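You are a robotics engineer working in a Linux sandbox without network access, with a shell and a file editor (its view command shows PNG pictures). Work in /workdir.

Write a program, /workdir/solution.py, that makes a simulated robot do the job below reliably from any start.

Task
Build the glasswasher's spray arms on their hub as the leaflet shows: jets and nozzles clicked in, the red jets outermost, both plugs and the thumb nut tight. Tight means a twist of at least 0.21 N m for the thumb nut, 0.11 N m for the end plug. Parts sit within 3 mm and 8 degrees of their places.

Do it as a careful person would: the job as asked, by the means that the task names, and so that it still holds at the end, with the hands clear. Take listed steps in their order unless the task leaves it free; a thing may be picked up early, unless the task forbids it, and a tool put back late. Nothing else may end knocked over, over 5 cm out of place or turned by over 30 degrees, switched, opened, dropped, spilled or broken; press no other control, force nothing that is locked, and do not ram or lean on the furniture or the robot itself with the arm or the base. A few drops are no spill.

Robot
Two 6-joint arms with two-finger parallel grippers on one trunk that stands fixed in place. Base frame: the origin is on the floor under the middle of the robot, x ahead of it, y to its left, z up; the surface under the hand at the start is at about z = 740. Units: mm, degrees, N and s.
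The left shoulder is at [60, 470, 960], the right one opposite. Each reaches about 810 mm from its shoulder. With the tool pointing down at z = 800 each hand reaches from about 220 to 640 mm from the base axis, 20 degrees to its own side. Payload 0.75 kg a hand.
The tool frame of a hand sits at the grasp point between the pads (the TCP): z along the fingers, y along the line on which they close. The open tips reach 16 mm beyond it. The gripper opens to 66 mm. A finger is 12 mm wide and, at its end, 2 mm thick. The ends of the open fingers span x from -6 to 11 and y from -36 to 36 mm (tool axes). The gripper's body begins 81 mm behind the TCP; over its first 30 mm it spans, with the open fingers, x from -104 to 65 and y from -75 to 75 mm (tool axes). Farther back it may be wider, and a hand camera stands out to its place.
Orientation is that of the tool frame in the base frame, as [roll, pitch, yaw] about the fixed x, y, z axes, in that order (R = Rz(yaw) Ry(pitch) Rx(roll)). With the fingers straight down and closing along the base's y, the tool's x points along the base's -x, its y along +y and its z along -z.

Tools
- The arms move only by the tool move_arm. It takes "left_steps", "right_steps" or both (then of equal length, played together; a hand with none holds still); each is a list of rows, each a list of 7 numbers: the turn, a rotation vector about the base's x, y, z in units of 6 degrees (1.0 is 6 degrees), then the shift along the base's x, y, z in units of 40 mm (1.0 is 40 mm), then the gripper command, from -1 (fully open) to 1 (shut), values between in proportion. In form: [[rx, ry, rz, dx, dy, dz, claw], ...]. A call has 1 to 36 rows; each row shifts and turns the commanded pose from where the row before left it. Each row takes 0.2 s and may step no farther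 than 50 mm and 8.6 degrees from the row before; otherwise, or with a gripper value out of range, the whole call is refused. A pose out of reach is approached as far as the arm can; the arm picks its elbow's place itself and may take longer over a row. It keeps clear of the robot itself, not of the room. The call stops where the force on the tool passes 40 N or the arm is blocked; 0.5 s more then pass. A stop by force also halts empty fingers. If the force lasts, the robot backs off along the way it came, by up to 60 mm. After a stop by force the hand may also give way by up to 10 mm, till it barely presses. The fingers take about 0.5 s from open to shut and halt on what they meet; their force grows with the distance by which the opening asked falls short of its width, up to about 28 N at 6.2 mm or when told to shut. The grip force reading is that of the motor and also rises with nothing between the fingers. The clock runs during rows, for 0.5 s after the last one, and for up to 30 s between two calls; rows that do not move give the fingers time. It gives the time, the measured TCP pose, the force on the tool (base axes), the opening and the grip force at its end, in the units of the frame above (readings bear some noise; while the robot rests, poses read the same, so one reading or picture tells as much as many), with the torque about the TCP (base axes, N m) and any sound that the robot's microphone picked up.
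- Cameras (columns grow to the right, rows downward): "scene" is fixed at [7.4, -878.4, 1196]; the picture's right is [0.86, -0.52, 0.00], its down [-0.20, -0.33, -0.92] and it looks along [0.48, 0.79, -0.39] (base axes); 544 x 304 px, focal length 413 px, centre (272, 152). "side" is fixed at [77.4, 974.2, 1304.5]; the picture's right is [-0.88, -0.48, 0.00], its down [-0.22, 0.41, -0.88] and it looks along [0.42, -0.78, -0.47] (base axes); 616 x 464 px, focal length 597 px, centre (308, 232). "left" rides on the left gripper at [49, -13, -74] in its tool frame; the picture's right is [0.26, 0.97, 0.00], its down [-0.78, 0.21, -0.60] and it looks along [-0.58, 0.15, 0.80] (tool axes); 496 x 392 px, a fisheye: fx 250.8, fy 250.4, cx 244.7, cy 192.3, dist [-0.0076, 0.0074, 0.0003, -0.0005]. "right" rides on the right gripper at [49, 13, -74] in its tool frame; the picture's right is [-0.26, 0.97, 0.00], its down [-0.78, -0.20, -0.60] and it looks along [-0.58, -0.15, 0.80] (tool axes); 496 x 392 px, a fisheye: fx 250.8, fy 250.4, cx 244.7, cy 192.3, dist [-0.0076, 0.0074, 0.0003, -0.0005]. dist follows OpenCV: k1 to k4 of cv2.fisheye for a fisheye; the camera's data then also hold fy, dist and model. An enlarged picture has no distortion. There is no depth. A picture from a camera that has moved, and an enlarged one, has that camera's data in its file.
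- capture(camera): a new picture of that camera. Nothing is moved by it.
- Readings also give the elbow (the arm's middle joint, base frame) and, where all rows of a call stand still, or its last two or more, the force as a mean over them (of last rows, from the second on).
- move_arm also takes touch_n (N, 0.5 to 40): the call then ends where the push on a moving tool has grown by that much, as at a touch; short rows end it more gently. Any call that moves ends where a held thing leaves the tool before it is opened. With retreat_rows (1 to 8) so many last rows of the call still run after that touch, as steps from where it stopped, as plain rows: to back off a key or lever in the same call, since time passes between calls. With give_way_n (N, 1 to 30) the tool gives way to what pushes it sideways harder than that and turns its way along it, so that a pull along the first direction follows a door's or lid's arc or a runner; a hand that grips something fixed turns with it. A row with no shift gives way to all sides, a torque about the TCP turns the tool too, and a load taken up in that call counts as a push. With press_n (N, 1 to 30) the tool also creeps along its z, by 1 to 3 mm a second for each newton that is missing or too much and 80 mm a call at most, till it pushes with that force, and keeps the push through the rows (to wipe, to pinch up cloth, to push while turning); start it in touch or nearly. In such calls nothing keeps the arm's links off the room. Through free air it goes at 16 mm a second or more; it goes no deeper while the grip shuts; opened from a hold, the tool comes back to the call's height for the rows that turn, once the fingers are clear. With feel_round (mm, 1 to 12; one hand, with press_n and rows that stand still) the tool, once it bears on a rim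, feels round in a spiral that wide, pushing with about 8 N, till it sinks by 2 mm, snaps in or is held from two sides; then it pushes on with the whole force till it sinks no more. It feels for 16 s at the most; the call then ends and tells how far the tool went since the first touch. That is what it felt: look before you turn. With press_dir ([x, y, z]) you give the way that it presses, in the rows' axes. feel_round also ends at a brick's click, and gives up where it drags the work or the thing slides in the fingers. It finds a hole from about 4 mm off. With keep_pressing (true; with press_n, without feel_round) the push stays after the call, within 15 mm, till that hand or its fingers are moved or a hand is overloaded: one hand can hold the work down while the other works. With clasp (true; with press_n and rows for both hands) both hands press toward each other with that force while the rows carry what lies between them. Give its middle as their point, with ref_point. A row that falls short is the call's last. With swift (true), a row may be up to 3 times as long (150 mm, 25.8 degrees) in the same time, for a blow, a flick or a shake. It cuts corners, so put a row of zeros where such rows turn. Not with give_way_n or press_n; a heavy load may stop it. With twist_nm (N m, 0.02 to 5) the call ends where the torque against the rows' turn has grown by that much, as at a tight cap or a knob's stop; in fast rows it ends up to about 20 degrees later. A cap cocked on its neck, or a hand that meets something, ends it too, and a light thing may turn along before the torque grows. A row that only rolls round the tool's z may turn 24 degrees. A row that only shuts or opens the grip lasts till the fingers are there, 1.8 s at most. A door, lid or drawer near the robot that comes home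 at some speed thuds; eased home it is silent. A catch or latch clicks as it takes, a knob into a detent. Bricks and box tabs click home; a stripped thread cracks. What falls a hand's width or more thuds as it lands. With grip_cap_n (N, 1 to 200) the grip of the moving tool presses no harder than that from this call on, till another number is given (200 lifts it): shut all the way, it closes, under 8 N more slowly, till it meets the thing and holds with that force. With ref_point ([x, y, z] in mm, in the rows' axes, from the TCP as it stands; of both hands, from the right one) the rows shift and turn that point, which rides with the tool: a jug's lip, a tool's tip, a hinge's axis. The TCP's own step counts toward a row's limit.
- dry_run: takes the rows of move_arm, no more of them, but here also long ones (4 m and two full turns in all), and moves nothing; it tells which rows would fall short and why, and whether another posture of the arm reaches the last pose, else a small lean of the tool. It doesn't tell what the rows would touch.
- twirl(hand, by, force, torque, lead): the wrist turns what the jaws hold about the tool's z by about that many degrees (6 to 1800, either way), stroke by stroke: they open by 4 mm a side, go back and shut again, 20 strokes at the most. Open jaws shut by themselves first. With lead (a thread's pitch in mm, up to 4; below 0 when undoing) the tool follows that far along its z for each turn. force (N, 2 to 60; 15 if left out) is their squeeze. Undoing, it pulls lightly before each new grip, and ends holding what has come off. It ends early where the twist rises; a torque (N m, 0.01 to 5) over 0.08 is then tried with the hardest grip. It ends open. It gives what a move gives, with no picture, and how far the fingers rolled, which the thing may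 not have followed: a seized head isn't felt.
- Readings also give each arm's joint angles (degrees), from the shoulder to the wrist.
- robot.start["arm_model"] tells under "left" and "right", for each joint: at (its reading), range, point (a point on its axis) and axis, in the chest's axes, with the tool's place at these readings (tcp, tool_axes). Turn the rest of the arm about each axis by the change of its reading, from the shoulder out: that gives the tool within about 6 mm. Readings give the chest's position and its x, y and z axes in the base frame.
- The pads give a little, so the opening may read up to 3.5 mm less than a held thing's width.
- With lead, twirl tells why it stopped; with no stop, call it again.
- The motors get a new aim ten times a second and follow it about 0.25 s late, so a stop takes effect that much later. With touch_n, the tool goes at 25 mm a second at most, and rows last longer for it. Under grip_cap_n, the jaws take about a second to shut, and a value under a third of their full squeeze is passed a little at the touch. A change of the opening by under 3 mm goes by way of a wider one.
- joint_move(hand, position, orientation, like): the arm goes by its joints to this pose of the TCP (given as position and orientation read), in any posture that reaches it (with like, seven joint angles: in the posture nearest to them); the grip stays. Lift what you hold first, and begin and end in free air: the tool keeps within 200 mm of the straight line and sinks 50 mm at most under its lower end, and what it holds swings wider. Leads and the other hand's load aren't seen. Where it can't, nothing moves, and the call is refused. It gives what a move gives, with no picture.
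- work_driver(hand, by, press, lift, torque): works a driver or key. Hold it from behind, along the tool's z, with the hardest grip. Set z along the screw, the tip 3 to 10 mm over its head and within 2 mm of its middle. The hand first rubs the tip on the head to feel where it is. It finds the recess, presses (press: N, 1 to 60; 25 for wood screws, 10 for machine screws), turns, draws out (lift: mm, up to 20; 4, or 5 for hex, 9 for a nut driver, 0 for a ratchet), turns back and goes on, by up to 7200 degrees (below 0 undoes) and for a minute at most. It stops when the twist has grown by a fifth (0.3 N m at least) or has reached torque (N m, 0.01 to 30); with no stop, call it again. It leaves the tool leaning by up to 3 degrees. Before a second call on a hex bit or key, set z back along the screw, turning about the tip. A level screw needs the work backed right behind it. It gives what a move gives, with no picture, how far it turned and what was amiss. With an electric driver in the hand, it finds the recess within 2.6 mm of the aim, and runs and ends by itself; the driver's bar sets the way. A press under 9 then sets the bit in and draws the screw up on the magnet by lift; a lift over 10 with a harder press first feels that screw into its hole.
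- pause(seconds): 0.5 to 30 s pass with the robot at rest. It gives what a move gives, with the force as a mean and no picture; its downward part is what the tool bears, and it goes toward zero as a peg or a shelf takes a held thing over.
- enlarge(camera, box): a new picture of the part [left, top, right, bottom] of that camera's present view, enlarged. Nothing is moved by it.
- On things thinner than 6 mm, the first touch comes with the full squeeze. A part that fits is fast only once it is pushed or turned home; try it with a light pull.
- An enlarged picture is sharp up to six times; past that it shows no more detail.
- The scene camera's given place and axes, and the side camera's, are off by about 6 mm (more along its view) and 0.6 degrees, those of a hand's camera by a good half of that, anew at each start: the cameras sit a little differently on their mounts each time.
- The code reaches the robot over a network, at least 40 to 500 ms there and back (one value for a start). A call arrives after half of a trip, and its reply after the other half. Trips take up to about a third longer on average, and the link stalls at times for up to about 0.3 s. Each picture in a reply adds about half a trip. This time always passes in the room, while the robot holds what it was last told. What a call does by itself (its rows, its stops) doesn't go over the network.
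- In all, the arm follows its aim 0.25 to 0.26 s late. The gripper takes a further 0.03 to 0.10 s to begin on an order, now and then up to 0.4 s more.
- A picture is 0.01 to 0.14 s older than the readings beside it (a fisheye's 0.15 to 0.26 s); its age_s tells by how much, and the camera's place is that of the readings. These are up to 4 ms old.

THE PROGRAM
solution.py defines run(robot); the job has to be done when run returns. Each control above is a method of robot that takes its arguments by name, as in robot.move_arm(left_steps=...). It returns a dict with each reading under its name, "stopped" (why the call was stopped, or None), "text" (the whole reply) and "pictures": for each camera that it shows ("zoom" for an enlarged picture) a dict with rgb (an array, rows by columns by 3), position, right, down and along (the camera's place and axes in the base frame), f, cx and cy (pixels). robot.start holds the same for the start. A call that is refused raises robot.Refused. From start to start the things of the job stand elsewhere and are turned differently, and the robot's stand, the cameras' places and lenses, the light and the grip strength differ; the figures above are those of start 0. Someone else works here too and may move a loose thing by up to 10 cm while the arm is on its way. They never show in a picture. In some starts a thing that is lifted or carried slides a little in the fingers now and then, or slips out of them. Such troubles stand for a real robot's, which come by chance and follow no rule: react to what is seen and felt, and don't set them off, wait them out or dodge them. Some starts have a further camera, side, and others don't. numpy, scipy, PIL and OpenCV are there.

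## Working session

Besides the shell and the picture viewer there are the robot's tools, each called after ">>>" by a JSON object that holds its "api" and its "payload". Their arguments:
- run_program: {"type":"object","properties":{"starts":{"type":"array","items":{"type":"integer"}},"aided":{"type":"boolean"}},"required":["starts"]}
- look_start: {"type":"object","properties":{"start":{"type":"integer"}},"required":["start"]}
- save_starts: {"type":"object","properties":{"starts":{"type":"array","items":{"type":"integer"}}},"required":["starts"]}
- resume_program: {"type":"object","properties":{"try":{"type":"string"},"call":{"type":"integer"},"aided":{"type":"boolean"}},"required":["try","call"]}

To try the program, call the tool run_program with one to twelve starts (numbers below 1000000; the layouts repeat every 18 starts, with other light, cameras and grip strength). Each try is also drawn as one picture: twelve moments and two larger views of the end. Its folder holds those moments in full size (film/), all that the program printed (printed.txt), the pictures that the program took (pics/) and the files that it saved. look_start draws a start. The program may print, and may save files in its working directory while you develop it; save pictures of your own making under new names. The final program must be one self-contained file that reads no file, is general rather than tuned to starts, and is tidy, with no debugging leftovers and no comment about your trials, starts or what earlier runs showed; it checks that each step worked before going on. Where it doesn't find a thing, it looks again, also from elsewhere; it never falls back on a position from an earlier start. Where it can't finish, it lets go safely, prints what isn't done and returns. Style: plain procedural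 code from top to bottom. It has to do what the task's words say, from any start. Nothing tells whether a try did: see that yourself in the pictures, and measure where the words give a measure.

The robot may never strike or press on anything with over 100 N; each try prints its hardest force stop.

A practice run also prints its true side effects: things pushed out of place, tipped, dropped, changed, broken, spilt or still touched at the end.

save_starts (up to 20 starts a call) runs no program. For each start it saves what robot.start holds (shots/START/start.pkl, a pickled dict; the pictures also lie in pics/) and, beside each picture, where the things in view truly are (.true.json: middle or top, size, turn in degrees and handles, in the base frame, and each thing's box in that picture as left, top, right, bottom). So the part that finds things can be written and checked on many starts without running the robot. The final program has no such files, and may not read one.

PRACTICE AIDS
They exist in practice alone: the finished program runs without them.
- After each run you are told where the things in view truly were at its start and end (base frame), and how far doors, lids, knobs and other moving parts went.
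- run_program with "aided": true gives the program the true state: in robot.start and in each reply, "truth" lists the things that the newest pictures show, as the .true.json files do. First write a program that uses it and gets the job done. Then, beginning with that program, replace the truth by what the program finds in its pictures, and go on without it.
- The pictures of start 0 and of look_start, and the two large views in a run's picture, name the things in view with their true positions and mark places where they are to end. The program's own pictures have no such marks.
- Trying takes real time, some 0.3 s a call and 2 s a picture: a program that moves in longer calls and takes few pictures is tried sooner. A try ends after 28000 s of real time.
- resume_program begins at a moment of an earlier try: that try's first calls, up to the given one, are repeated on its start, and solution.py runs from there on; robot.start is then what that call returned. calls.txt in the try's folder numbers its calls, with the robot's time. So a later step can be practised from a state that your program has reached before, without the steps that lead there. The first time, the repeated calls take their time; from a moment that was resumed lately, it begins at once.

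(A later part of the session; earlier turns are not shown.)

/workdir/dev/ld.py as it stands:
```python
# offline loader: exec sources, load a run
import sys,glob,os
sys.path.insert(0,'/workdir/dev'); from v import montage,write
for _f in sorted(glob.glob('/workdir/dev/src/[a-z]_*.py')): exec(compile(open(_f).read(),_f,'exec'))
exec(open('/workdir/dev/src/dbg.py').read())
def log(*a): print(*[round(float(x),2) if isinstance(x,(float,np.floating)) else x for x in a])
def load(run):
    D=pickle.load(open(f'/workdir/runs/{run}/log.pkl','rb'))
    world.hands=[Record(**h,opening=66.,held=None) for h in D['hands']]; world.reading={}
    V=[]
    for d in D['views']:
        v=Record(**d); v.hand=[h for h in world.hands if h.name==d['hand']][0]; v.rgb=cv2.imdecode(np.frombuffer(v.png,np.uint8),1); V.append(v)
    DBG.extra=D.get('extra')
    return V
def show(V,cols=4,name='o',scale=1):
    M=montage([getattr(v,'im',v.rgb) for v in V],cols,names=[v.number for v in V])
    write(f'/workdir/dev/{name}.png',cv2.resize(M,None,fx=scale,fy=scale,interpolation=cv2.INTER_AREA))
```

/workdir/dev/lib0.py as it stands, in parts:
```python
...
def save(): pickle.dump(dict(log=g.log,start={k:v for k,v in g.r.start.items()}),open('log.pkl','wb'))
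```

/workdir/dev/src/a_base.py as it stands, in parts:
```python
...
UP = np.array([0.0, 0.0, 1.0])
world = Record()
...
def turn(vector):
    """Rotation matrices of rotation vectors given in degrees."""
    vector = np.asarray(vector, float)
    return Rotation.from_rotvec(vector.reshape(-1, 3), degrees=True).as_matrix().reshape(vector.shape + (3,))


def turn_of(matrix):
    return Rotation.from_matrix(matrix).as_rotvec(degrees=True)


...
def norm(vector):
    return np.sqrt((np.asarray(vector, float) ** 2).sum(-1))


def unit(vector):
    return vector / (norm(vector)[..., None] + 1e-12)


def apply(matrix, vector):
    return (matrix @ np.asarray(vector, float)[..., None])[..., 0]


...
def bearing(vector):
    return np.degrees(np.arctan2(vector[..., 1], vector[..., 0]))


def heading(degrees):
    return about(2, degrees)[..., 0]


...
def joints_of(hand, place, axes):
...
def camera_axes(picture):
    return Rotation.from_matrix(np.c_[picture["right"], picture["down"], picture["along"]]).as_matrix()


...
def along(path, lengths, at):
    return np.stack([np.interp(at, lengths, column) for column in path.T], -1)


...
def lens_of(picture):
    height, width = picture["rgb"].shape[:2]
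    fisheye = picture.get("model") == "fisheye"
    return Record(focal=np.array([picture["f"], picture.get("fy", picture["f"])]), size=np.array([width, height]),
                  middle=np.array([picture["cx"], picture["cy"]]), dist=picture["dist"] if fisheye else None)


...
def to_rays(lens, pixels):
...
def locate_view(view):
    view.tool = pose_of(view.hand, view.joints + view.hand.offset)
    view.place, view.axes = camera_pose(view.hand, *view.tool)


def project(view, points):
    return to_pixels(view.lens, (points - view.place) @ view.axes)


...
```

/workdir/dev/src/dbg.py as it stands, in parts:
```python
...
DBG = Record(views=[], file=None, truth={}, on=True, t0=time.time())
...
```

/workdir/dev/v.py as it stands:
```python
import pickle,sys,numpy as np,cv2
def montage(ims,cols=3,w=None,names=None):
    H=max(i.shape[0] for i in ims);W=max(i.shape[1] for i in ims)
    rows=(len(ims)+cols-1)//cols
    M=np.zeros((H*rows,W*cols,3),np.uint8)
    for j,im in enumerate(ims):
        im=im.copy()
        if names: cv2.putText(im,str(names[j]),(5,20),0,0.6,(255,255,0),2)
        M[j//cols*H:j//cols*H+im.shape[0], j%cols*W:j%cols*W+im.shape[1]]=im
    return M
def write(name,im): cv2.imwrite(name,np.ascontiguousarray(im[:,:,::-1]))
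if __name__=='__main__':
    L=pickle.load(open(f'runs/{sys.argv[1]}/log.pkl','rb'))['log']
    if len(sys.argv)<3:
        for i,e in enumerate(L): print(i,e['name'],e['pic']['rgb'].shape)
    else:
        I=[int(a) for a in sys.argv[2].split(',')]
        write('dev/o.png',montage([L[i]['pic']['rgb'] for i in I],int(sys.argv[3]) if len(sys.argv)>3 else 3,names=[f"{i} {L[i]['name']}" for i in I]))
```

```bash
cd /workdir
cd runs; for d in 013_start4 014_start* 015_start*; do ln -sfn $d sv${d#*start}; done; cd ..
cat > dev/src/b_calib.py <<'E'
# ---------------------------------------------------------------- calibration

def feature_matches(views):
    """View numbers and camera rays of the features that two pictures share."""
    sift, found = cv2.SIFT_create(1200, contrastThreshold=0.012, enable_precise_upscale=True), []
    for view in views:
        keys, marks = sift.detectAndCompute(cv2.cvtColor(view.rgb, cv2.COLOR_RGB2GRAY), clear_of_fingers(view, 9))
        found.append((to_rays(view.lens, np.array([key.pt for key in keys])),
                      np.sqrt(marks / marks.sum(1, keepdims=True))))
    pairs, first, second = [], [], []
    for i, (rays_i, marks_i) in enumerate(found):
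        for j, (rays_j, marks_j) in enumerate(found[:i]):
            likeness = marks_i @ marks_j.T
            best, rows = likeness.argmax(1), np.arange(len(likeness))
            top, mutual = likeness[rows, best], likeness.argmax(0)[best] == rows
            likeness[rows, best] = 0
            good = mutual & (1 - top < 0.62 * (1 - likeness.max(1)))
            pairs += [(i, j)] * good.sum()
            first.append(rays_i[good])
            second.append(rays_j[best[good]])
    return np.array(pairs), np.vstack(first), np.vstack(second)


def set_calibration(values, views):
    for hand, own in zip(world.hands, values.reshape(2, 12)):
        hand.offset = own[:6]
        hand.mount = (hand.given_mount[0] + own[6:9], turn(own[9:]) @ hand.given_mount[1])
    for view in views:
        locate_view(view)


def calibrate(views):
    """Finds the joints' true zeros and the cameras' true mounts, so that the rays of shared features meet."""
    pairs, first, second = feature_matches(views)
    spread = np.tile([0.7, 0.7, 0.7, 2.5, 2.5, 2.5, 2.5, 2.5, 2.5, 0.3, 0.3, 0.3], 2)

    def misfit(values):
        set_calibration(values, views)
        places, axes = np.array([view.place for view in views]), np.array([view.axes for view in views])
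        a, b = apply(axes[pairs[:, 0]], first), apply(axes[pairs[:, 1]], second)
        base, across = places[pairs[:, 1]] - places[pairs[:, 0]], np.cross(a, b)
        skew = (base * across).sum(1) / np.hypot(norm(np.cross(base, a)), norm(np.cross(base, b)))
        ranges = [(np.cross(base, ray) * across).sum(1) / (norm(across) ** 2 + 1e-9) for ray in (b, a)]
        return np.degrees(skew), (np.minimum(*ranges) > 60) & (np.maximum(*ranges) < 2500)

    values = np.zeros(24)
    for scale in np.r_[np.geomspace(3, 0.1, 16), [0.1] * 4]:
        skew, ahead = misfit(values)
        slopes = np.stack([(misfit(values + 0.01 * step)[0] - skew) / 0.01 for step in np.eye(24)], 1)
        weight = ahead / (1 + (skew / scale) ** 2) ** 2 / (2 * scale) ** 2
        normal = slopes.T @ (weight[:, None] * slopes) + np.diag(spread ** -2.0)
        values = values - np.linalg.solve(normal, slopes.T @ (weight * skew) + values / spread ** 2)
    skew, ahead = misfit(values)
    agree = ahead & (np.abs(skew) < 0.15)
    log("calibration", len(skew), agree.sum(), values, np.sqrt(np.diag(np.linalg.inv(normal))) * 10)  #DBG
    DBG.matches = pairs[agree], first[agree], second[agree]  #DBG
    return agree.sum() > max(300, 0.3 * len(skew))


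E
cat > dev/t_cal.py <<'E'
exec(open('dev/ld.py').read())
np.set_printoptions(precision=1)
if 'clear_of_fingers' not in globals():
  def clear_of_fingers(view,m):
    st=np.array([v.rgb[...,1] for v in V if v.hand is view.hand]); return cv2.erode((np.percentile(st,85,axis=0)>75).astype(np.uint8),np.ones((m,m)))
def tri(V,pairs,a,b):
    P=np.array([v.place for v in V]);A=np.array([v.axes for v in V]); a=apply(A[pairs[:,0]],a);b=apply(A[pairs[:,1]],b)
    base=P[pairs[:,1]]-P[pairs[:,0]];c=np.cross(a,b); X=P[pairs[:,0]]+a*((np.cross(base,b)*c).sum(1)/norm(c)**2)[:,None]
    return X[norm(c)>.25]
out={}
for s in [int(a) for a in sys.argv[1:]] or range(18):
    V=load(f'sv{s}'); t=time.time(); ok=calibrate(V); X=tri(V,*DBG.matches)
    T=X[(abs(X[:,2]-740)<3)&(X[:,0]>250)&(X[:,0]<900)]
    c=np.linalg.lstsq(np.c_[np.ones(len(T)),(T[:,0]-500)/250,T[:,1]/500],T[:,2]-740,rcond=None)[0]
    print('  ',s,ok,round(time.time()-t,1),'table',len(T),c)
    out[s]=np.concatenate([np.r_[h.offset,h.mount[0]-h.given_mount[0],turn_of(h.mount[1]@h.given_mount[1].T)] for h in world.hands]); np.save(f'runs/sv{s}/cal.npy',out[s]); np.save(f'runs/sv{s}/X.npy',X)
E
python3 dev/t_cal.py 0 1 2 3 4 5; cd dev; python3 ba3.py 009_start0 009_start1 | grep -A0 " 0 L"
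```

```text
calibration 9204 3999 [ 0.8 -0.   0.2 -1.7  0.4  2.8  3.  -0.  -5.4 -0.2  0.   0.  -0.6  0.3 -0.2  2.1  0.5 -2.4  0.4  0.2  5.2  0.  -0.  -0. ] [0.5 0.9 1.4 0.2 1.4 3.  2.3 3.7 4.1 0.3 0.3 3.  0.5 0.9 1.7 0.2 1.7 3.  2.3 3.7 4.3 0.3 0.3 3. ]
   0 True 5.6 table 140 [-0.3 -0.2 -1.1]
calibration 9307 4068 [-1.6  0.  -0.5  3.7 -0.8 -1.6 -0.9 -0.7  0.7  0.1 -0.1 -0.  -0.3 -0.2 -0.2 -0.3  1.1  0.4  5.6  1.2 -6.9  0.2 -0.3  0. ] [0.5 0.9 1.5 0.2 1.4 3.  2.3 3.7 4.  0.3 0.3 3.  0.5 1.  1.8 0.2 1.8 3.  3.  4.5 4.8 0.3 0.3 3. ]
   1 True 6.0 table 62 [ 1.2  0.6 -0.1]
calibration 8290 3496 [-0.4 -0.2  0.3  0.2 -2.2  4.1  3.2 -3.3  1.6  0.2  0.1  0.1 -0.9  0.  -0.2  1.3  0.6 -2.2 -0.7 -2.9 -0.4  0.3 -0.   0. ] [0.5 0.9 1.7 0.2 1.7 3.  2.8 4.  4.4 0.4 0.4 3.  0.6 0.7 1.4 0.2 1.5 3.  2.5 3.7 4.5 0.3 0.3 3. ]
   2 True 5.4 table 212 [ 0.3  0.3 -0. ]
calibration 9101 4366 [-0.8 -0.1  0.1  0.8  0.4  1.6 -2.6 -0.9 -2.1  0.4  0.2  0.   0.8  0.3 -0.2 -3.6  2.4  1.2  6.   3.8 -8.  -0.1  0.2 -0. ] [0.4 0.9 1.7 0.2 1.8 3.  2.2 4.  3.8 0.4 0.3 3.  0.4 0.9 1.5 0.2 1.5 3.  2.2 3.7 3.5 0.3 0.3 3. ]
   3 True 5.2 table 111 [ 0.7 -1.   0.5]
calibration 9022 4465 [-2.3  0.5  0.1  6.  -1.6  1.  -3.1  3.9  1.7  0.3 -0.  -0.  -0.5  0.4  0.2  0.9  0.3  4.1  1.8  1.5  2.7 -0.1  0.   0. ] [0.4 0.9 1.5 0.2 1.5 3.  2.1 3.7 3.7 0.3 0.3 3.  0.4 0.9 1.8 0.2 1.8 3.  2.5 4.3 4.7 0.3 0.3 3. ]
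   4 True 5.0 table 82 [-0.2  0.7 -0.4]
calibration 9260 3898 [ 0.3  0.2 -0.1 -0.9 -0.5 -2.3  2.2  1.9  0.2  0.  -0.2 -0.1 -1.6 -0.2  0.3  4.4 -1.1  0.1  3.9 -0.2 -7.5 -0.2  0.   0. ] [0.6 1.  1.3 0.2 1.4 3.  2.3 3.8 3.9 0.3 0.3 3.  0.5 1.1 1.6 0.2 1.5 3.  2.5 4.  4.2 0.2 0.2 3. ]
   5 True 5.1 table 168 [-0.8 -0.1 -0.2]
009_start0 25 0 L [ 0.74 -0.07 -0.05 -1.83  0.82  2.89 -0.25 -0.02  0.01  2.6   0.21 -6.56] R [-0.73  0.15 -0.26  2.44  0.98 -2.54  0.04 -0.04 -0.02  0.11  0.05  3.77] 
--
009_start1 19 0 L [-1.49 -0.26 -0.59  3.54 -0.6  -1.53  0.14 -0.17 -0.01 -0.9   0.1  -0.02] R [ -0.22   0.64  -2.05  -0.98   2.45   0.82   0.29  -0.56   0.02   9.39  -0.07 -15.92] 
```

```bash
cd /workdir; python3 dev/t_cal.py 6 7 8 9 10 11 12 13 14 15 16 17 | grep table; python3 dev/v.py 007_start0 1,3,5,7,9,11,19,23,25,27,29,35,39,45,47,51 4
```

```text
   6 True 5.7 table 101 [1.  0.1 1.1]
   7 True 5.1 table 20 [1.1 0.1 0.4]
   8 True 5.4 table 89 [0.8 0.3 0. ]
   9 True 6.1 table 159 [-0.6 -0.  -1.5]
   10 True 5.0 table 85 [ 1.1  0.6 -0.6]
   11 True 4.7 table 127 [ 0.4 -0.4  1. ]
   12 True 5.0 table 133 [ 0.2 -0.7  0.1]
   13 True 4.7 table 50 [ 0.8 -0.  -0.6]
   14 True 4.8 table 234 [ 0.9 -0.5  0.4]
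   15 True 4.8 table 95 [ 0.4  0.7 -0.5]
   16 True 3.8 table 211 [ 0.6 -0.6 -0.3]
   17 True 4.0 table 103 [0.1 1.  0.1]
```

View /workdir/dev/o.png

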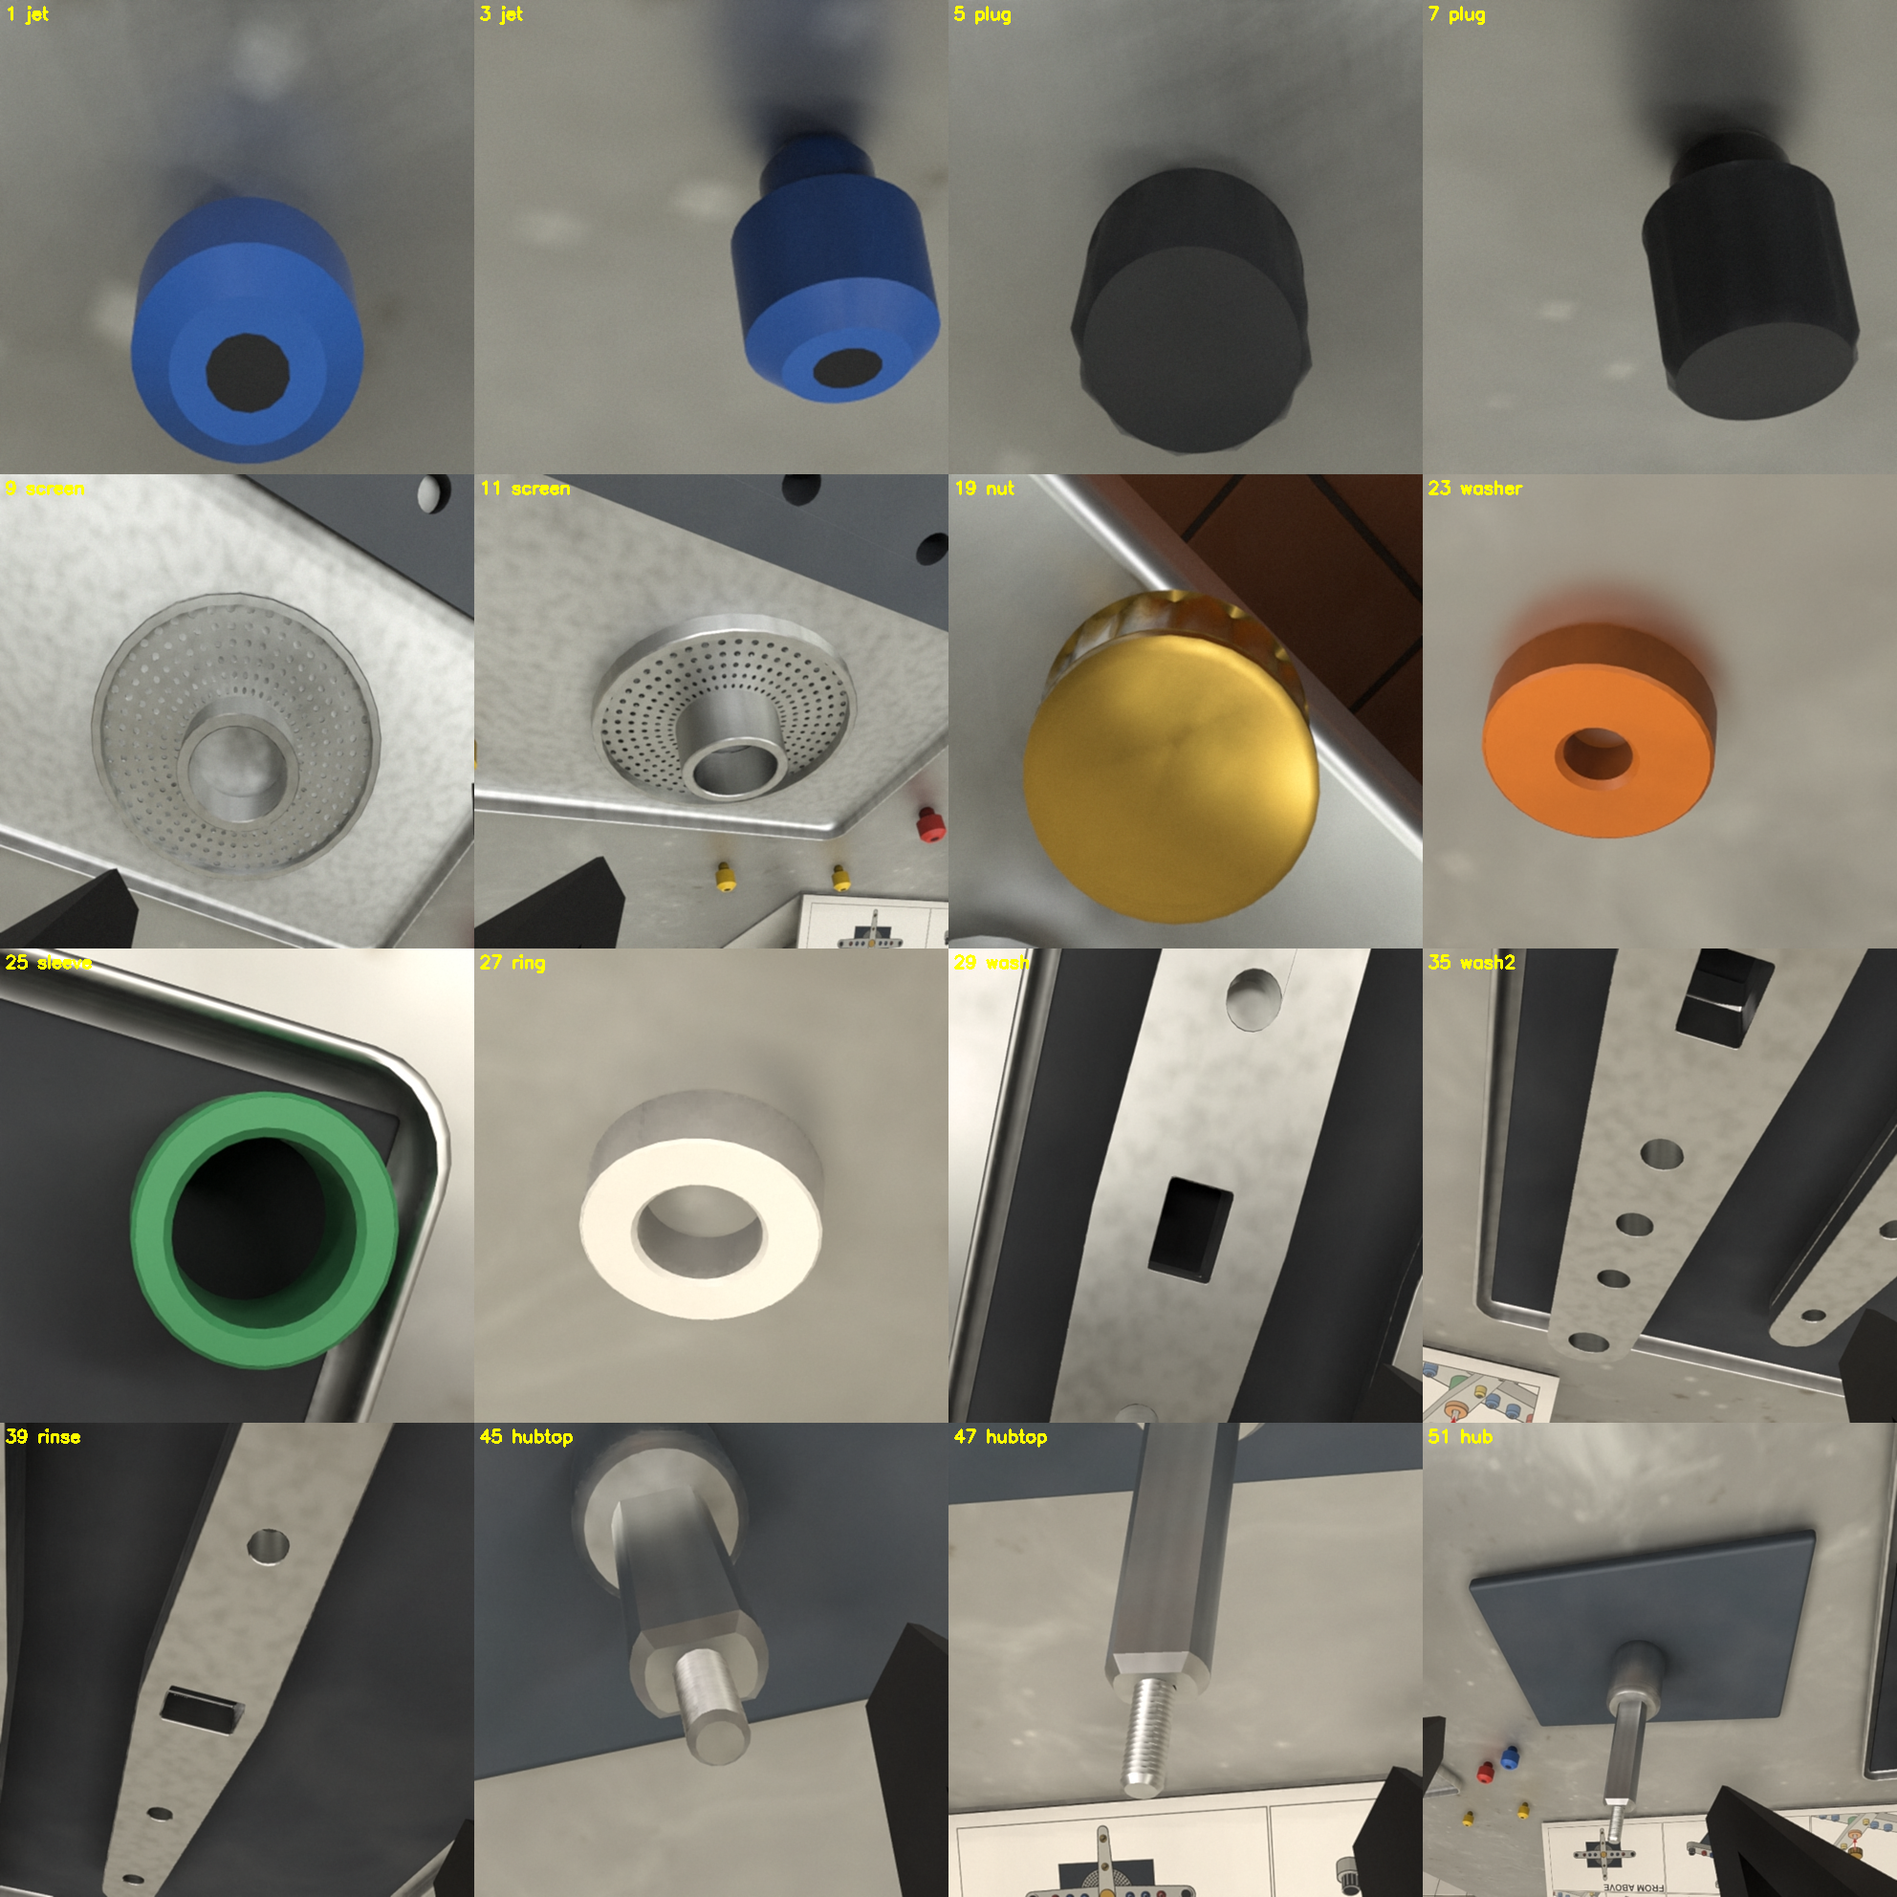

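```bash
cd /workdir; cat > dev/src/c_fit.py <<'E'
# ---------------------------------------------------------------- solids

def circle(radius, x=0.0, y=0.0, count=32):
    return [x, y] + radius * heading(np.arange(count) * 360 / count)[:, :2]


def rectangle(length, width, corner=0.01):
    arcs = [heading(np.linspace(start, start + 90, 5))[:, :2] * corner
            + np.sign(heading(start + 45)[:2]) * [length / 2 - corner, width / 2 - corner] for start in range(0, 360, 90)]
    return np.vstack(arcs)


def edge_of(outline, height, step):
    """Evenly spaced points and their tangents along a closed outline at a height."""
    loop = np.vstack([outline, outline[:1]])
    lengths = np.r_[0, np.cumsum(norm(np.diff(loop, axis=0)) + 1e-9)]
    count = max(20, int(lengths[-1] / step))
    at = (np.arange(count) + 0.5) * lengths[-1] / count
    points = np.c_[along(loop, lengths, at), np.full(count, height)]
    ahead = along(loop, lengths, at + 0.45 * min(2, at[0])) - along(loop, lengths, at - 0.45 * min(2, at[0]))
    return np.hstack([points, unit(np.c_[ahead, np.zeros(count)])])


def section(outlines, cell):
    """A raster of the area inside the first outline and outside the others."""
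    corner = outlines[0].min(0) - 2 * cell
    raster = np.zeros(((outlines[0].max(0) - corner) / cell + 3).astype(int)[::-1], np.uint8)
    cv2.fillPoly(raster, [np.round((outline - corner) / cell * 16).astype(np.int32) for outline in outlines], 1, shift=4)
    return Record(raster=cv2.erode(raster, np.ones((3, 3))), corner=corner, cell=cell)


def lathe(profile, marks=(), step=2.5, smooth=()):
    """A solid of revolution from its (radius, height) outline; marks are further circles on its surface."""
    profile = np.array(profile, float)
    circles = [point for i, point in enumerate(profile) if point[0] > 0 and i not in smooth] + list(marks)
    walls = [(a, b) for a, b in zip(profile[:-1], profile[1:]) if b[1] - a[1] > 1.5 and min(a[0], b[0]) > 0]
    return Record(round=True, walls=walls, step=step, section=section([profile - [0.5, 0] * (profile[:, :1] == 0)], 0.15),
                  edges=np.vstack([edge_of(circle(radius, count=96), height, step) for radius, height in circles]))


def prism(outline, low, high, holes=(), step=4.0, foot=True):
    """An upright solid with holes that open at its top."""
    edges = [edge_of(outline, high, step)] + [edge_of(hole, high, step / 2) for hole in holes]
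    return Record(round=False, walls=[], low=low, high=high, section=section([outline], 0.3),
                  edges=np.vstack(edges + [edge_of(outline, low, 2 * step)] * foot))


def inside(solid, points):
    flat = np.stack([norm(points[..., :2]), points[..., 2]], -1) if solid.round else points[..., :2]
    cut = solid.section
    cells = np.clip(np.round((flat - cut.corner) / cut.cell).astype(int), 0, np.array(cut.raster.shape[::-1]) - 1)
    filled = cut.raster[cells[..., 1], cells[..., 0]] > 0
    return filled if solid.round else filled & (points[..., 2] > solid.low + 0.1) & (points[..., 2] < solid.high - 0.1)


def outline_seen_from(solid, eye):
    """The solid's edges, and the lines along which its round walls turn away from the eye."""
    edges = [solid.edges]
    for (r0, z0), (r1, z1) in solid.walls:
        cosine = (r0 + (r1 - r0) / (z1 - z0) * (eye[2] - z0)) / (norm(eye[:2]) + 1e-9)
        share = np.linspace(0, 1, int((z1 - z0) / solid.step * 2) + 3)[1:-1, None]
        for side in (-1, 1) if abs(cosine) < 1 else ():
            out = heading(bearing(eye) + side * np.degrees(np.arccos(cosine)))
            foot, line = r0 * out + z0 * UP, (r1 - r0) * out + (z1 - z0) * UP
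            edges.append(np.hstack([foot + share * line, 0 * share + unit(line)]))
    return np.vstack(edges)


def hidden(points, eye, things):
    """Which points lie behind one of the things, as seen from the eye."""
    strides = np.r_[0.6, 1.2, 2, 3, 4.5, 6, 8, 10, 12.5, 15:40:3, 42:170:6]
    line = points[:, None] + strides[:, None] * unit(eye - points)[:, None]
    covered = np.zeros(len(points), bool)
    for thing in things:
        near = norm(line - thing.place) < thing.shape.reach
        local, filled = (line[near] - thing.place) @ thing.axes, np.zeros(near.shape, bool)
        filled[near] = np.any([inside(solid, local) for solid in thing.shape.solids], 0)
        covered |= filled.any(1)
    return covered


def sample(image, pixels):
    """Image values between pixels, for an array of pixels of any shape."""
    flat = pixels.reshape(-1, 2).astype(np.float32)
    padded = np.resize(flat, (len(flat) // 1000 + 1, 1000, 2))
    values = cv2.remap(image, padded, None, cv2.INTER_LINEAR, borderMode=cv2.BORDER_CONSTANT)
    return values.reshape((-1,) + image.shape[2:])[:len(flat)].reshape(pixels.shape[:-1] + image.shape[2:])


def visible_edges(thing, view, others):
    """Edge points of the thing that the view shows, their pixels and the edges' normals in the picture."""
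    eye = (view.place - thing.place) @ thing.axes
    edges = np.vstack([outline_seen_from(solid, eye) for solid in thing.shape.solids])
    points, tangents = thing.place + edges[:, :3] @ thing.axes.T, edges[:, 3:] @ thing.axes.T
    pixels = project(view, points)
    shown = (sample(usable(view), pixels) == 255) & ((points - view.place) @ view.axes[:, 2] > 20)
    shown[shown] = ~hidden(points[shown], view.place, [thing] + others)
    ahead = unit(project(view, points[shown] + 0.1 * tangents[shown]) - pixels[shown])
    return points[shown], pixels[shown], ahead[:, ::-1] * [1, -1]


# ---------------------------------------------------------------- fitting shapes to pictures

def brightness(rgb):
    """Colours on a scale on which a change of light is about a shift."""
    return np.log(rgb.astype(np.float32) + 25)


def edge_field(image, faint):
    """Each pixel's edge strength from 0 to 1, as a vector at twice the angle of the edge's normal."""
    dx, dy = (cv2.Scharr(image, -1, *order, scale=1 / 32).reshape(image.shape[:2] + (-1,)) for order in ((1, 0), (0, 1)))
    xx, yy, xy = (dx * dx).mean(2), (dy * dy).mean(2), (dx * dy).mean(2)
    return np.dstack([xx - yy, 2 * xy]) / (xx + yy + faint ** 2)[..., None]


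def doubled(normals):
    return np.stack([normals[..., 0] ** 2 - normals[..., 1] ** 2, 2 * normals[..., 0] * normals[..., 1]], -1)


def usable(view):
    if not hasattr(view, "usable"):
        view.usable = clear_of_fingers(view, 0.9)
    return view.usable


def prepare(view):
    if not hasattr(view, "field"):
        view.smooth = cv2.GaussianBlur(brightness(view.rgb), (0, 0), 1.1 if view.lens.dist is None else 0.6)
        slope = cv2.Scharr(view.smooth, -1, 1, 0, scale=1 / 32)
        view.faint = max(0.003, 3.5 * float(np.median(np.abs(slope[usable(view) > 0])))) if usable(view).any() else 1.0
        view.field = edge_field(view.smooth, 2 * view.faint) * (usable(view) > 0)[..., None]


def moved(thing, change, frame, pivot):
    """The thing shifted along and turned about the frame's axes, by mm and degrees."""
    rotation = turn(frame @ change[3:])
    return Record(**{**vars(thing), "axes": rotation @ thing.axes,
                     "place": pivot + frame @ change[:3] + rotation @ (thing.place - pivot)})


def pixel_slopes(view, points, pixels, frame, pivot):
    """How the pixels move with each of the six ways of moving."""
    steps = [np.broadcast_to(axis, points.shape) for axis in frame.T]
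    steps += [np.cross(np.radians(axis), points - pivot) for axis in frame.T]
    return np.stack([(project(view, points + 0.05 * step) - pixels) / 0.05 for step in steps], -1)


def nearest_edges(view, pixels, normals, reach, gate):
    """Distance along each normal to the most likely edge of the picture, and that edge's strength."""
    offsets = np.arange(-reach - 1, reach + 1.1, 0.5)
    line = pixels[:, None] + offsets[:, None] * normals[:, None]
    profile = sum(sample(view.smooth, line + side * normals[:, None, ::-1] * [1, -1]) for side in (-1.5, 0, 1.5)) / 3
    slope = np.sqrt(((profile[:, 2:] - profile[:, :-2]) ** 2).mean(2))
    before, here, after = slope[:, :-2], slope[:, 1:-1], slope[:, 2:]
    strength = here ** 2 / (here ** 2 + (1.5 * view.faint) ** 2) * ((here >= before) & (here > after))
    strength = strength * (sample(gate, line[:, 2:-2]) > 127)
    best = (strength * here ** 0.3 * np.exp(-(offsets[2:-2] / reach) ** 2)).argmax(1)[:, None]
    before, here, after, strength = (np.take_along_axis(a, best, 1)[:, 0] for a in (before, here, after, strength))
    between = np.clip((before - after) / np.minimum(2 * (before - 2 * here + after), -1e-9), -0.5, 0.5)
    return offsets[2:-2][best[:, 0]] + 0.5 * between, strength


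def fit(thing, views, spread, frame=np.eye(3), others=(), gates=None, tries=400):
    """The pose near the thing's, within the six spreads, whose edges lie best on those of the pictures.

    Returns a copy of the thing; its support is the share of its edge points that found an edge.
    """
    spread, total = np.array(spread, float) + 1e-4, np.zeros(6)
    pivot, others, chance = thing.place + thing.shape.middle * thing.axes[:, 2], list(others), np.random.default_rng(0)
    gates = gates or [usable(view) for view in views]
    for view in views:
        prepare(view)

    def look():
        now, seen = moved(thing, total, frame, pivot), []
        for view, gate in zip(views, gates):
            points, pixels, normals = visible_edges(now, view, others)
            if len(points) > 8:
                seen.append((view, gate, pixels, normals, pixel_slopes(view, points, pixels, frame, pivot + frame @ total[:3])))
        return seen

    width = np.diag(spread)
    for stage in range(7 if tries else 0):
        if stage in (0, 2, 4):
            seen, centre = look(), total.copy()
        guesses = total + np.vstack([np.zeros(6), chance.normal(size=(tries * (3 if stage == 0 else 1), 6)) @ width])
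        score, count = np.zeros(len(guesses)), 1
        for view, gate, pixels, normals, slopes in seen:
            stride = len(pixels) * len(seen) // 500 + 1
            pixels, normals, slopes = pixels[::stride], normals[::stride], slopes[::stride]
            blur = np.clip(0.2 * np.sqrt((((normals[:, None] @ slopes)[:, 0] @ width.T) ** 2).sum(1).mean()), 0.6, 6)
            field = cv2.GaussianBlur(view.field * (gate > 0)[..., None], (0, 0), blur) * max(1.0, blur / 2)
            at = pixels + np.einsum("nij,gj->gni", slopes, guesses - centre, optimize=True)
            score, count = score + np.einsum("gni,ni->g", sample(field, at), doubled(normals)), count + len(pixels)
        order = np.argsort(0.002 * ((guesses / spread) ** 2).sum(1) - score / count)
        total, elite = guesses[order[0]], guesses[order[:16]]
        width = np.linalg.cholesky((elite - total).T @ (elite - total) / 32 + 0.12 * width.T @ width).T
    support, count = 0.0, 0
    for reach in (4, 3, 2.5, 2):
        seen = look()
        if not seen:
            break
        found = [nearest_edges(view, pixels, normals, reach, gate) for view, gate, pixels, normals, _ in seen]
        gaps, strength = (np.concatenate(column) for column in zip(*found))
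        slopes, step = np.vstack([(normals[:, None] @ slopes)[:, 0] for *_, normals, slopes in seen]), np.zeros(6)
        for _ in range(5):
            weight = strength / (1 + ((gaps - slopes @ step) / (0.4 * reach)) ** 2) ** 2
            normal = slopes.T @ (weight[:, None] * slopes) / 4 + np.diag(spread ** -2.0)
            step = np.linalg.solve(normal, slopes.T @ (weight * gaps) / 4 - total / spread ** 2)
        total, count = total + step, len(gaps)
        support = float(np.mean(strength * np.exp(-((gaps - slopes @ step) / 1.5) ** 2)))
    result = moved(thing, total, frame, pivot)
    result.support, result.count = support, count
    return result


E
cat >> dev/ld.py <<'E'
def draw(view,things,others=(),col=(255,0,255),scale=1):
    im=getattr(view,'im',view.rgb).copy()
    for t in things:
        p,u,n=visible_edges(t,view,list(others))
        for a in u: cv2.circle(im,tuple(np.round(a*16).astype(int)),14,col,-1,cv2.LINE_AA,4)
    view.im=im
def old(run,cal):
    "pictures of the early experiments as views"
    load(cal); set_calibration(np.load(f'/workdir/runs/{cal}/cal.npy'),[]); V=[]
    for i,e in enumerate(pickle.load(open(f'/workdir/runs/{run}/log.pkl','rb'))['log']):
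        p=e['pic']; h=min(world.hands,key=lambda h:norm(p['position']-e['read'][h.name+'_position']))
        axes=camera_axes(p)@h.given_mount[1].T
        v=Record(hand=h,rgb=p['rgb'],lens=lens_of(p),opening=e['read'][h.name+'_opening'],joints=joints_of(h,p['position']-axes@h.given_mount[0],axes),number=i,name=e['name'],truth=e['truth'],pic=p,read=e['read'])
        locate_view(v); V.append(v)
    return V
def survey_of(s):
    V=load(f'sv{s}'); set_calibration(np.load(f'/workdir/runs/sv{s}/cal.npy'),V); return V
def shape_fit(make,x0,views,sd,reaches=(14,10,7,5,4,3,2.5,2),others=lambda x:[]):
    "make(x)->list of things; GN on all parameters with nearest-sample correspondences"
    from scipy.spatial import cKDTree
    x=np.array(x0,float); sd=np.array(sd,float)
    for v in views: prepare(v)
    for reach in reaches:
        T=make(x); TT=[make(x+0.05*e) for e in np.eye(len(x))]; A=[];G=[];S=[]
        for v in views:
            for k,t in enumerate(T):
                p,u,n=visible_edges(t,v,[o for o in T if o is not t])
                if len(p)<5: continue
                g,s=nearest_edges(v,u,n,reach,usable(v)); J=[]
                for T2 in TT:
                    t2=T2[k]; e=np.vstack([outline_seen_from(so,(v.place-t2.place)@t2.axes) for so in t2.shape.solids]); P=t2.place+e[:,:3]@t2.axes.T
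                    d,i=cKDTree(P).query(p); tang=e[i,3:]@t2.axes.T; q=P[i]+tang*((p-P[i])*tang).sum(1)[:,None]
                    J.append(((project(v,q)-u)*n).sum(1)/0.05*(d<.3))
                A.append(np.array(J).T);G.append(g);S.append(s)
        A=np.vstack(A);G=np.concatenate(G);S=np.concatenate(S); st=np.zeros(len(x))
        for _ in range(6):
            w=S/(1+((G-A@st)/(0.4*reach))**2)**2; N=A.T@(w[:,None]*A)+np.diag(sd**-2.); st=np.linalg.solve(N,A.T@(w*G)-(x-x0)/sd**2)
        x=x+st
    return x,np.sqrt(np.diag(np.linalg.inv(N)))
def body(solids,place,axes=np.eye(3),reach=250,middle=10): return Record(shape=Record(solids=solids,reach=reach,middle=middle),place=np.array(place,float),axes=axes)
E
cat > dev/t_dim.py <<'E'
exec(open('dev/ld.py').read())
np.set_printoptions(precision=2)
def clear_of_fingers(view,m):
    M=np.zeros(view.rgb.shape[:2],np.uint8); M[3:-3,3:-3]=255; return M
V=old('007_start0','sv0')
P={'jet':((1,3),(322,-77,740),[3.5,5.5,2.5,8,9,19,5.5,23,3],lambda a,b,c,d,e,f,g,h,i:[lathe([(0,0),(a,0),(b,c),(b,d),(e,d),(e,f),(g,h),(0,h)],[(i,h+.1)],1.5)]),
'red':((15,17),(481,-471,740),[3.5,5.5,2.5,8,9,19,5.5,23,3],lambda a,b,c,d,e,f,g,h,i:[lathe([(0,0),(a,0),(b,c),(b,d),(e,d),(e,f),(g,h),(0,h)],[(i,h+.1)],1.5)]),
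'plug':((5,7),(414,-117,740),[5.5,7.5,2.5,10,12,32],lambda a,b,c,d,e,h:[lathe([(0,0),(a,0),(b,c),(b,d),(e,d),(e,h),(0,h)],[],1.5)]),
'screen':((9,11),(551,-278,744),[18.7,58.5,8,55,3,23,26],lambda a,b,c,d,e,f,h:[lathe([(a,0),(b,0),(b,c),(d,c),(d,e),(f,e),(f,h),(a,h)],[],3)]),
'nut':((19,),(268,-390,740),[16,18,14.5],lambda a,b,c:[lathe([(0,0),(a,0),(a,b),(c,20),(0,20)],[],2)]),
'washer':((21,23),(339,149,740),[4.5,15,7.5,14.5,8,5.5,7],lambda a,b,c,d,h,e,f:[lathe([(a,0),(b,0),(b,c),(d,h),(e,h),(a,f)],[],2)]),
'sleeve':((25,),(344,477,748),[10.5,15,25.3,14.3,11.3,25],lambda a,b,c,d,e,f:[lathe([(a,0),(b,0),(b,c),(d,26),(e,26),(a,f)],[],2)]),
'ring':((27,),(695,560,740),[10.5,20,11.5,19.5,11.5,11],lambda a,b,c,d,e,f:[lathe([(a,0),(b,0),(b,c),(d,12),(e,12),(a,f)],[],2)])}
out=[]
for n,(I,pl,x0,mk) in P.items():
    vs=[V[i] for i in I]; b=body(mk(*x0),pl)
    if n=='jet': b.place=np.array(min([t['centre'] for t in vs[0].truth if 'jet' in t['name']],key=lambda c:norm(project(vs[0],np.array(c))-248)))-[0,0,11]
    if n=='red': b.place=np.array(min([t['centre'] for t in vs[0].truth if 'drive' in t['name']],key=lambda c:norm(project(vs[0],np.array(c))-248)))-[0,0,11]
    if n=='plug': b.place=np.array(min([t['centre'] for t in vs[0].truth if 'plug' in t['name']],key=lambda c:norm(project(vs[0],np.array(c))-248)))-[0,0,16]
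    t=time.time(); f=fit(b,vs,[3,3,1,0,0,0]); t=time.time()-t
    x,sd=shape_fit(lambda x:[body(mk(*x[3:]),x[:3])],np.r_[f.place,x0],vs,[2,2,.5]+[1]*len(x0))
    print(n,round(t,2),f.place-b.place,round(f.support,2),x[:3]-b.place,x[3:],sd[3:])
    for v in vs: draw(v,[body(mk(*x[3:]),x[:3])]); out.append(v)
show(out,4,scale=.8)
E
python3 dev/t_dim.py
```

```text
jet 0.19 [-0.89  2.69 -1.96] 0.33 [-1.12  2.64 -1.88] [ 3.65  4.73  1.41  8.77  9.03 19.88  6.02 23.03  3.16] [0.28 0.05 0.32 0.31 0.01 0.31 0.02 0.31 0.02]
red 0.22 [-0.6   1.83 -0.09] 0.35 [-0.79  1.91  0.09] [ 3.49  5.    3.58  8.27  8.93 19.35  5.93 22.5   3.12] [0.15 0.09 0.25 0.25 0.01 0.24 0.03 0.24 0.02]
plug 0.21 [-3.25  2.2  -0.99] 0.44 [-3.26  2.36 -0.84] [ 5.27  7.76  2.46 10.3  12.15 31.68] [0.34 0.09 0.34 0.33 0.02 0.33]
screen 0.23 [-0.54  2.27 -2.34] 0.51 [-0.48  2.35 -2.11] [19.21 58.57  7.5  55.    1.17 23.67 25.73] [0.06 0.04 0.17 0.05 0.2  0.05 0.18]
nut 0.11 [-0.49  2.84  0.23] 0.58 [-0.67  2.66  0.25] [15.91 18.6  16.17] [0.04 0.19 0.04]
washer 0.19 [-0.6   0.57 -2.09] 0.69 [-0.64  0.54 -1.97] [ 4.55 14.93  7.35 14.49  7.89  5.45  6.87] [0.03 0.03 0.09 0.02 0.08 0.03 0.1 ]
sleeve 0.12 [-2.69  1.12 -0.44] 0.76 [-2.72  1.05 -0.47] [10.34 14.93 25.77 14.91 11.33 25.28] [0.04 0.05 0.19 0.05 0.04 0.22]
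ring 0.12 [-2.58  2.88 -1.52] 0.71 [-2.36  2.91 -2.28] [11.73 20.05 11.98 20.04  9.95 10.15] [0.09 0.02 0.08 0.04 0.09 0.13]
```

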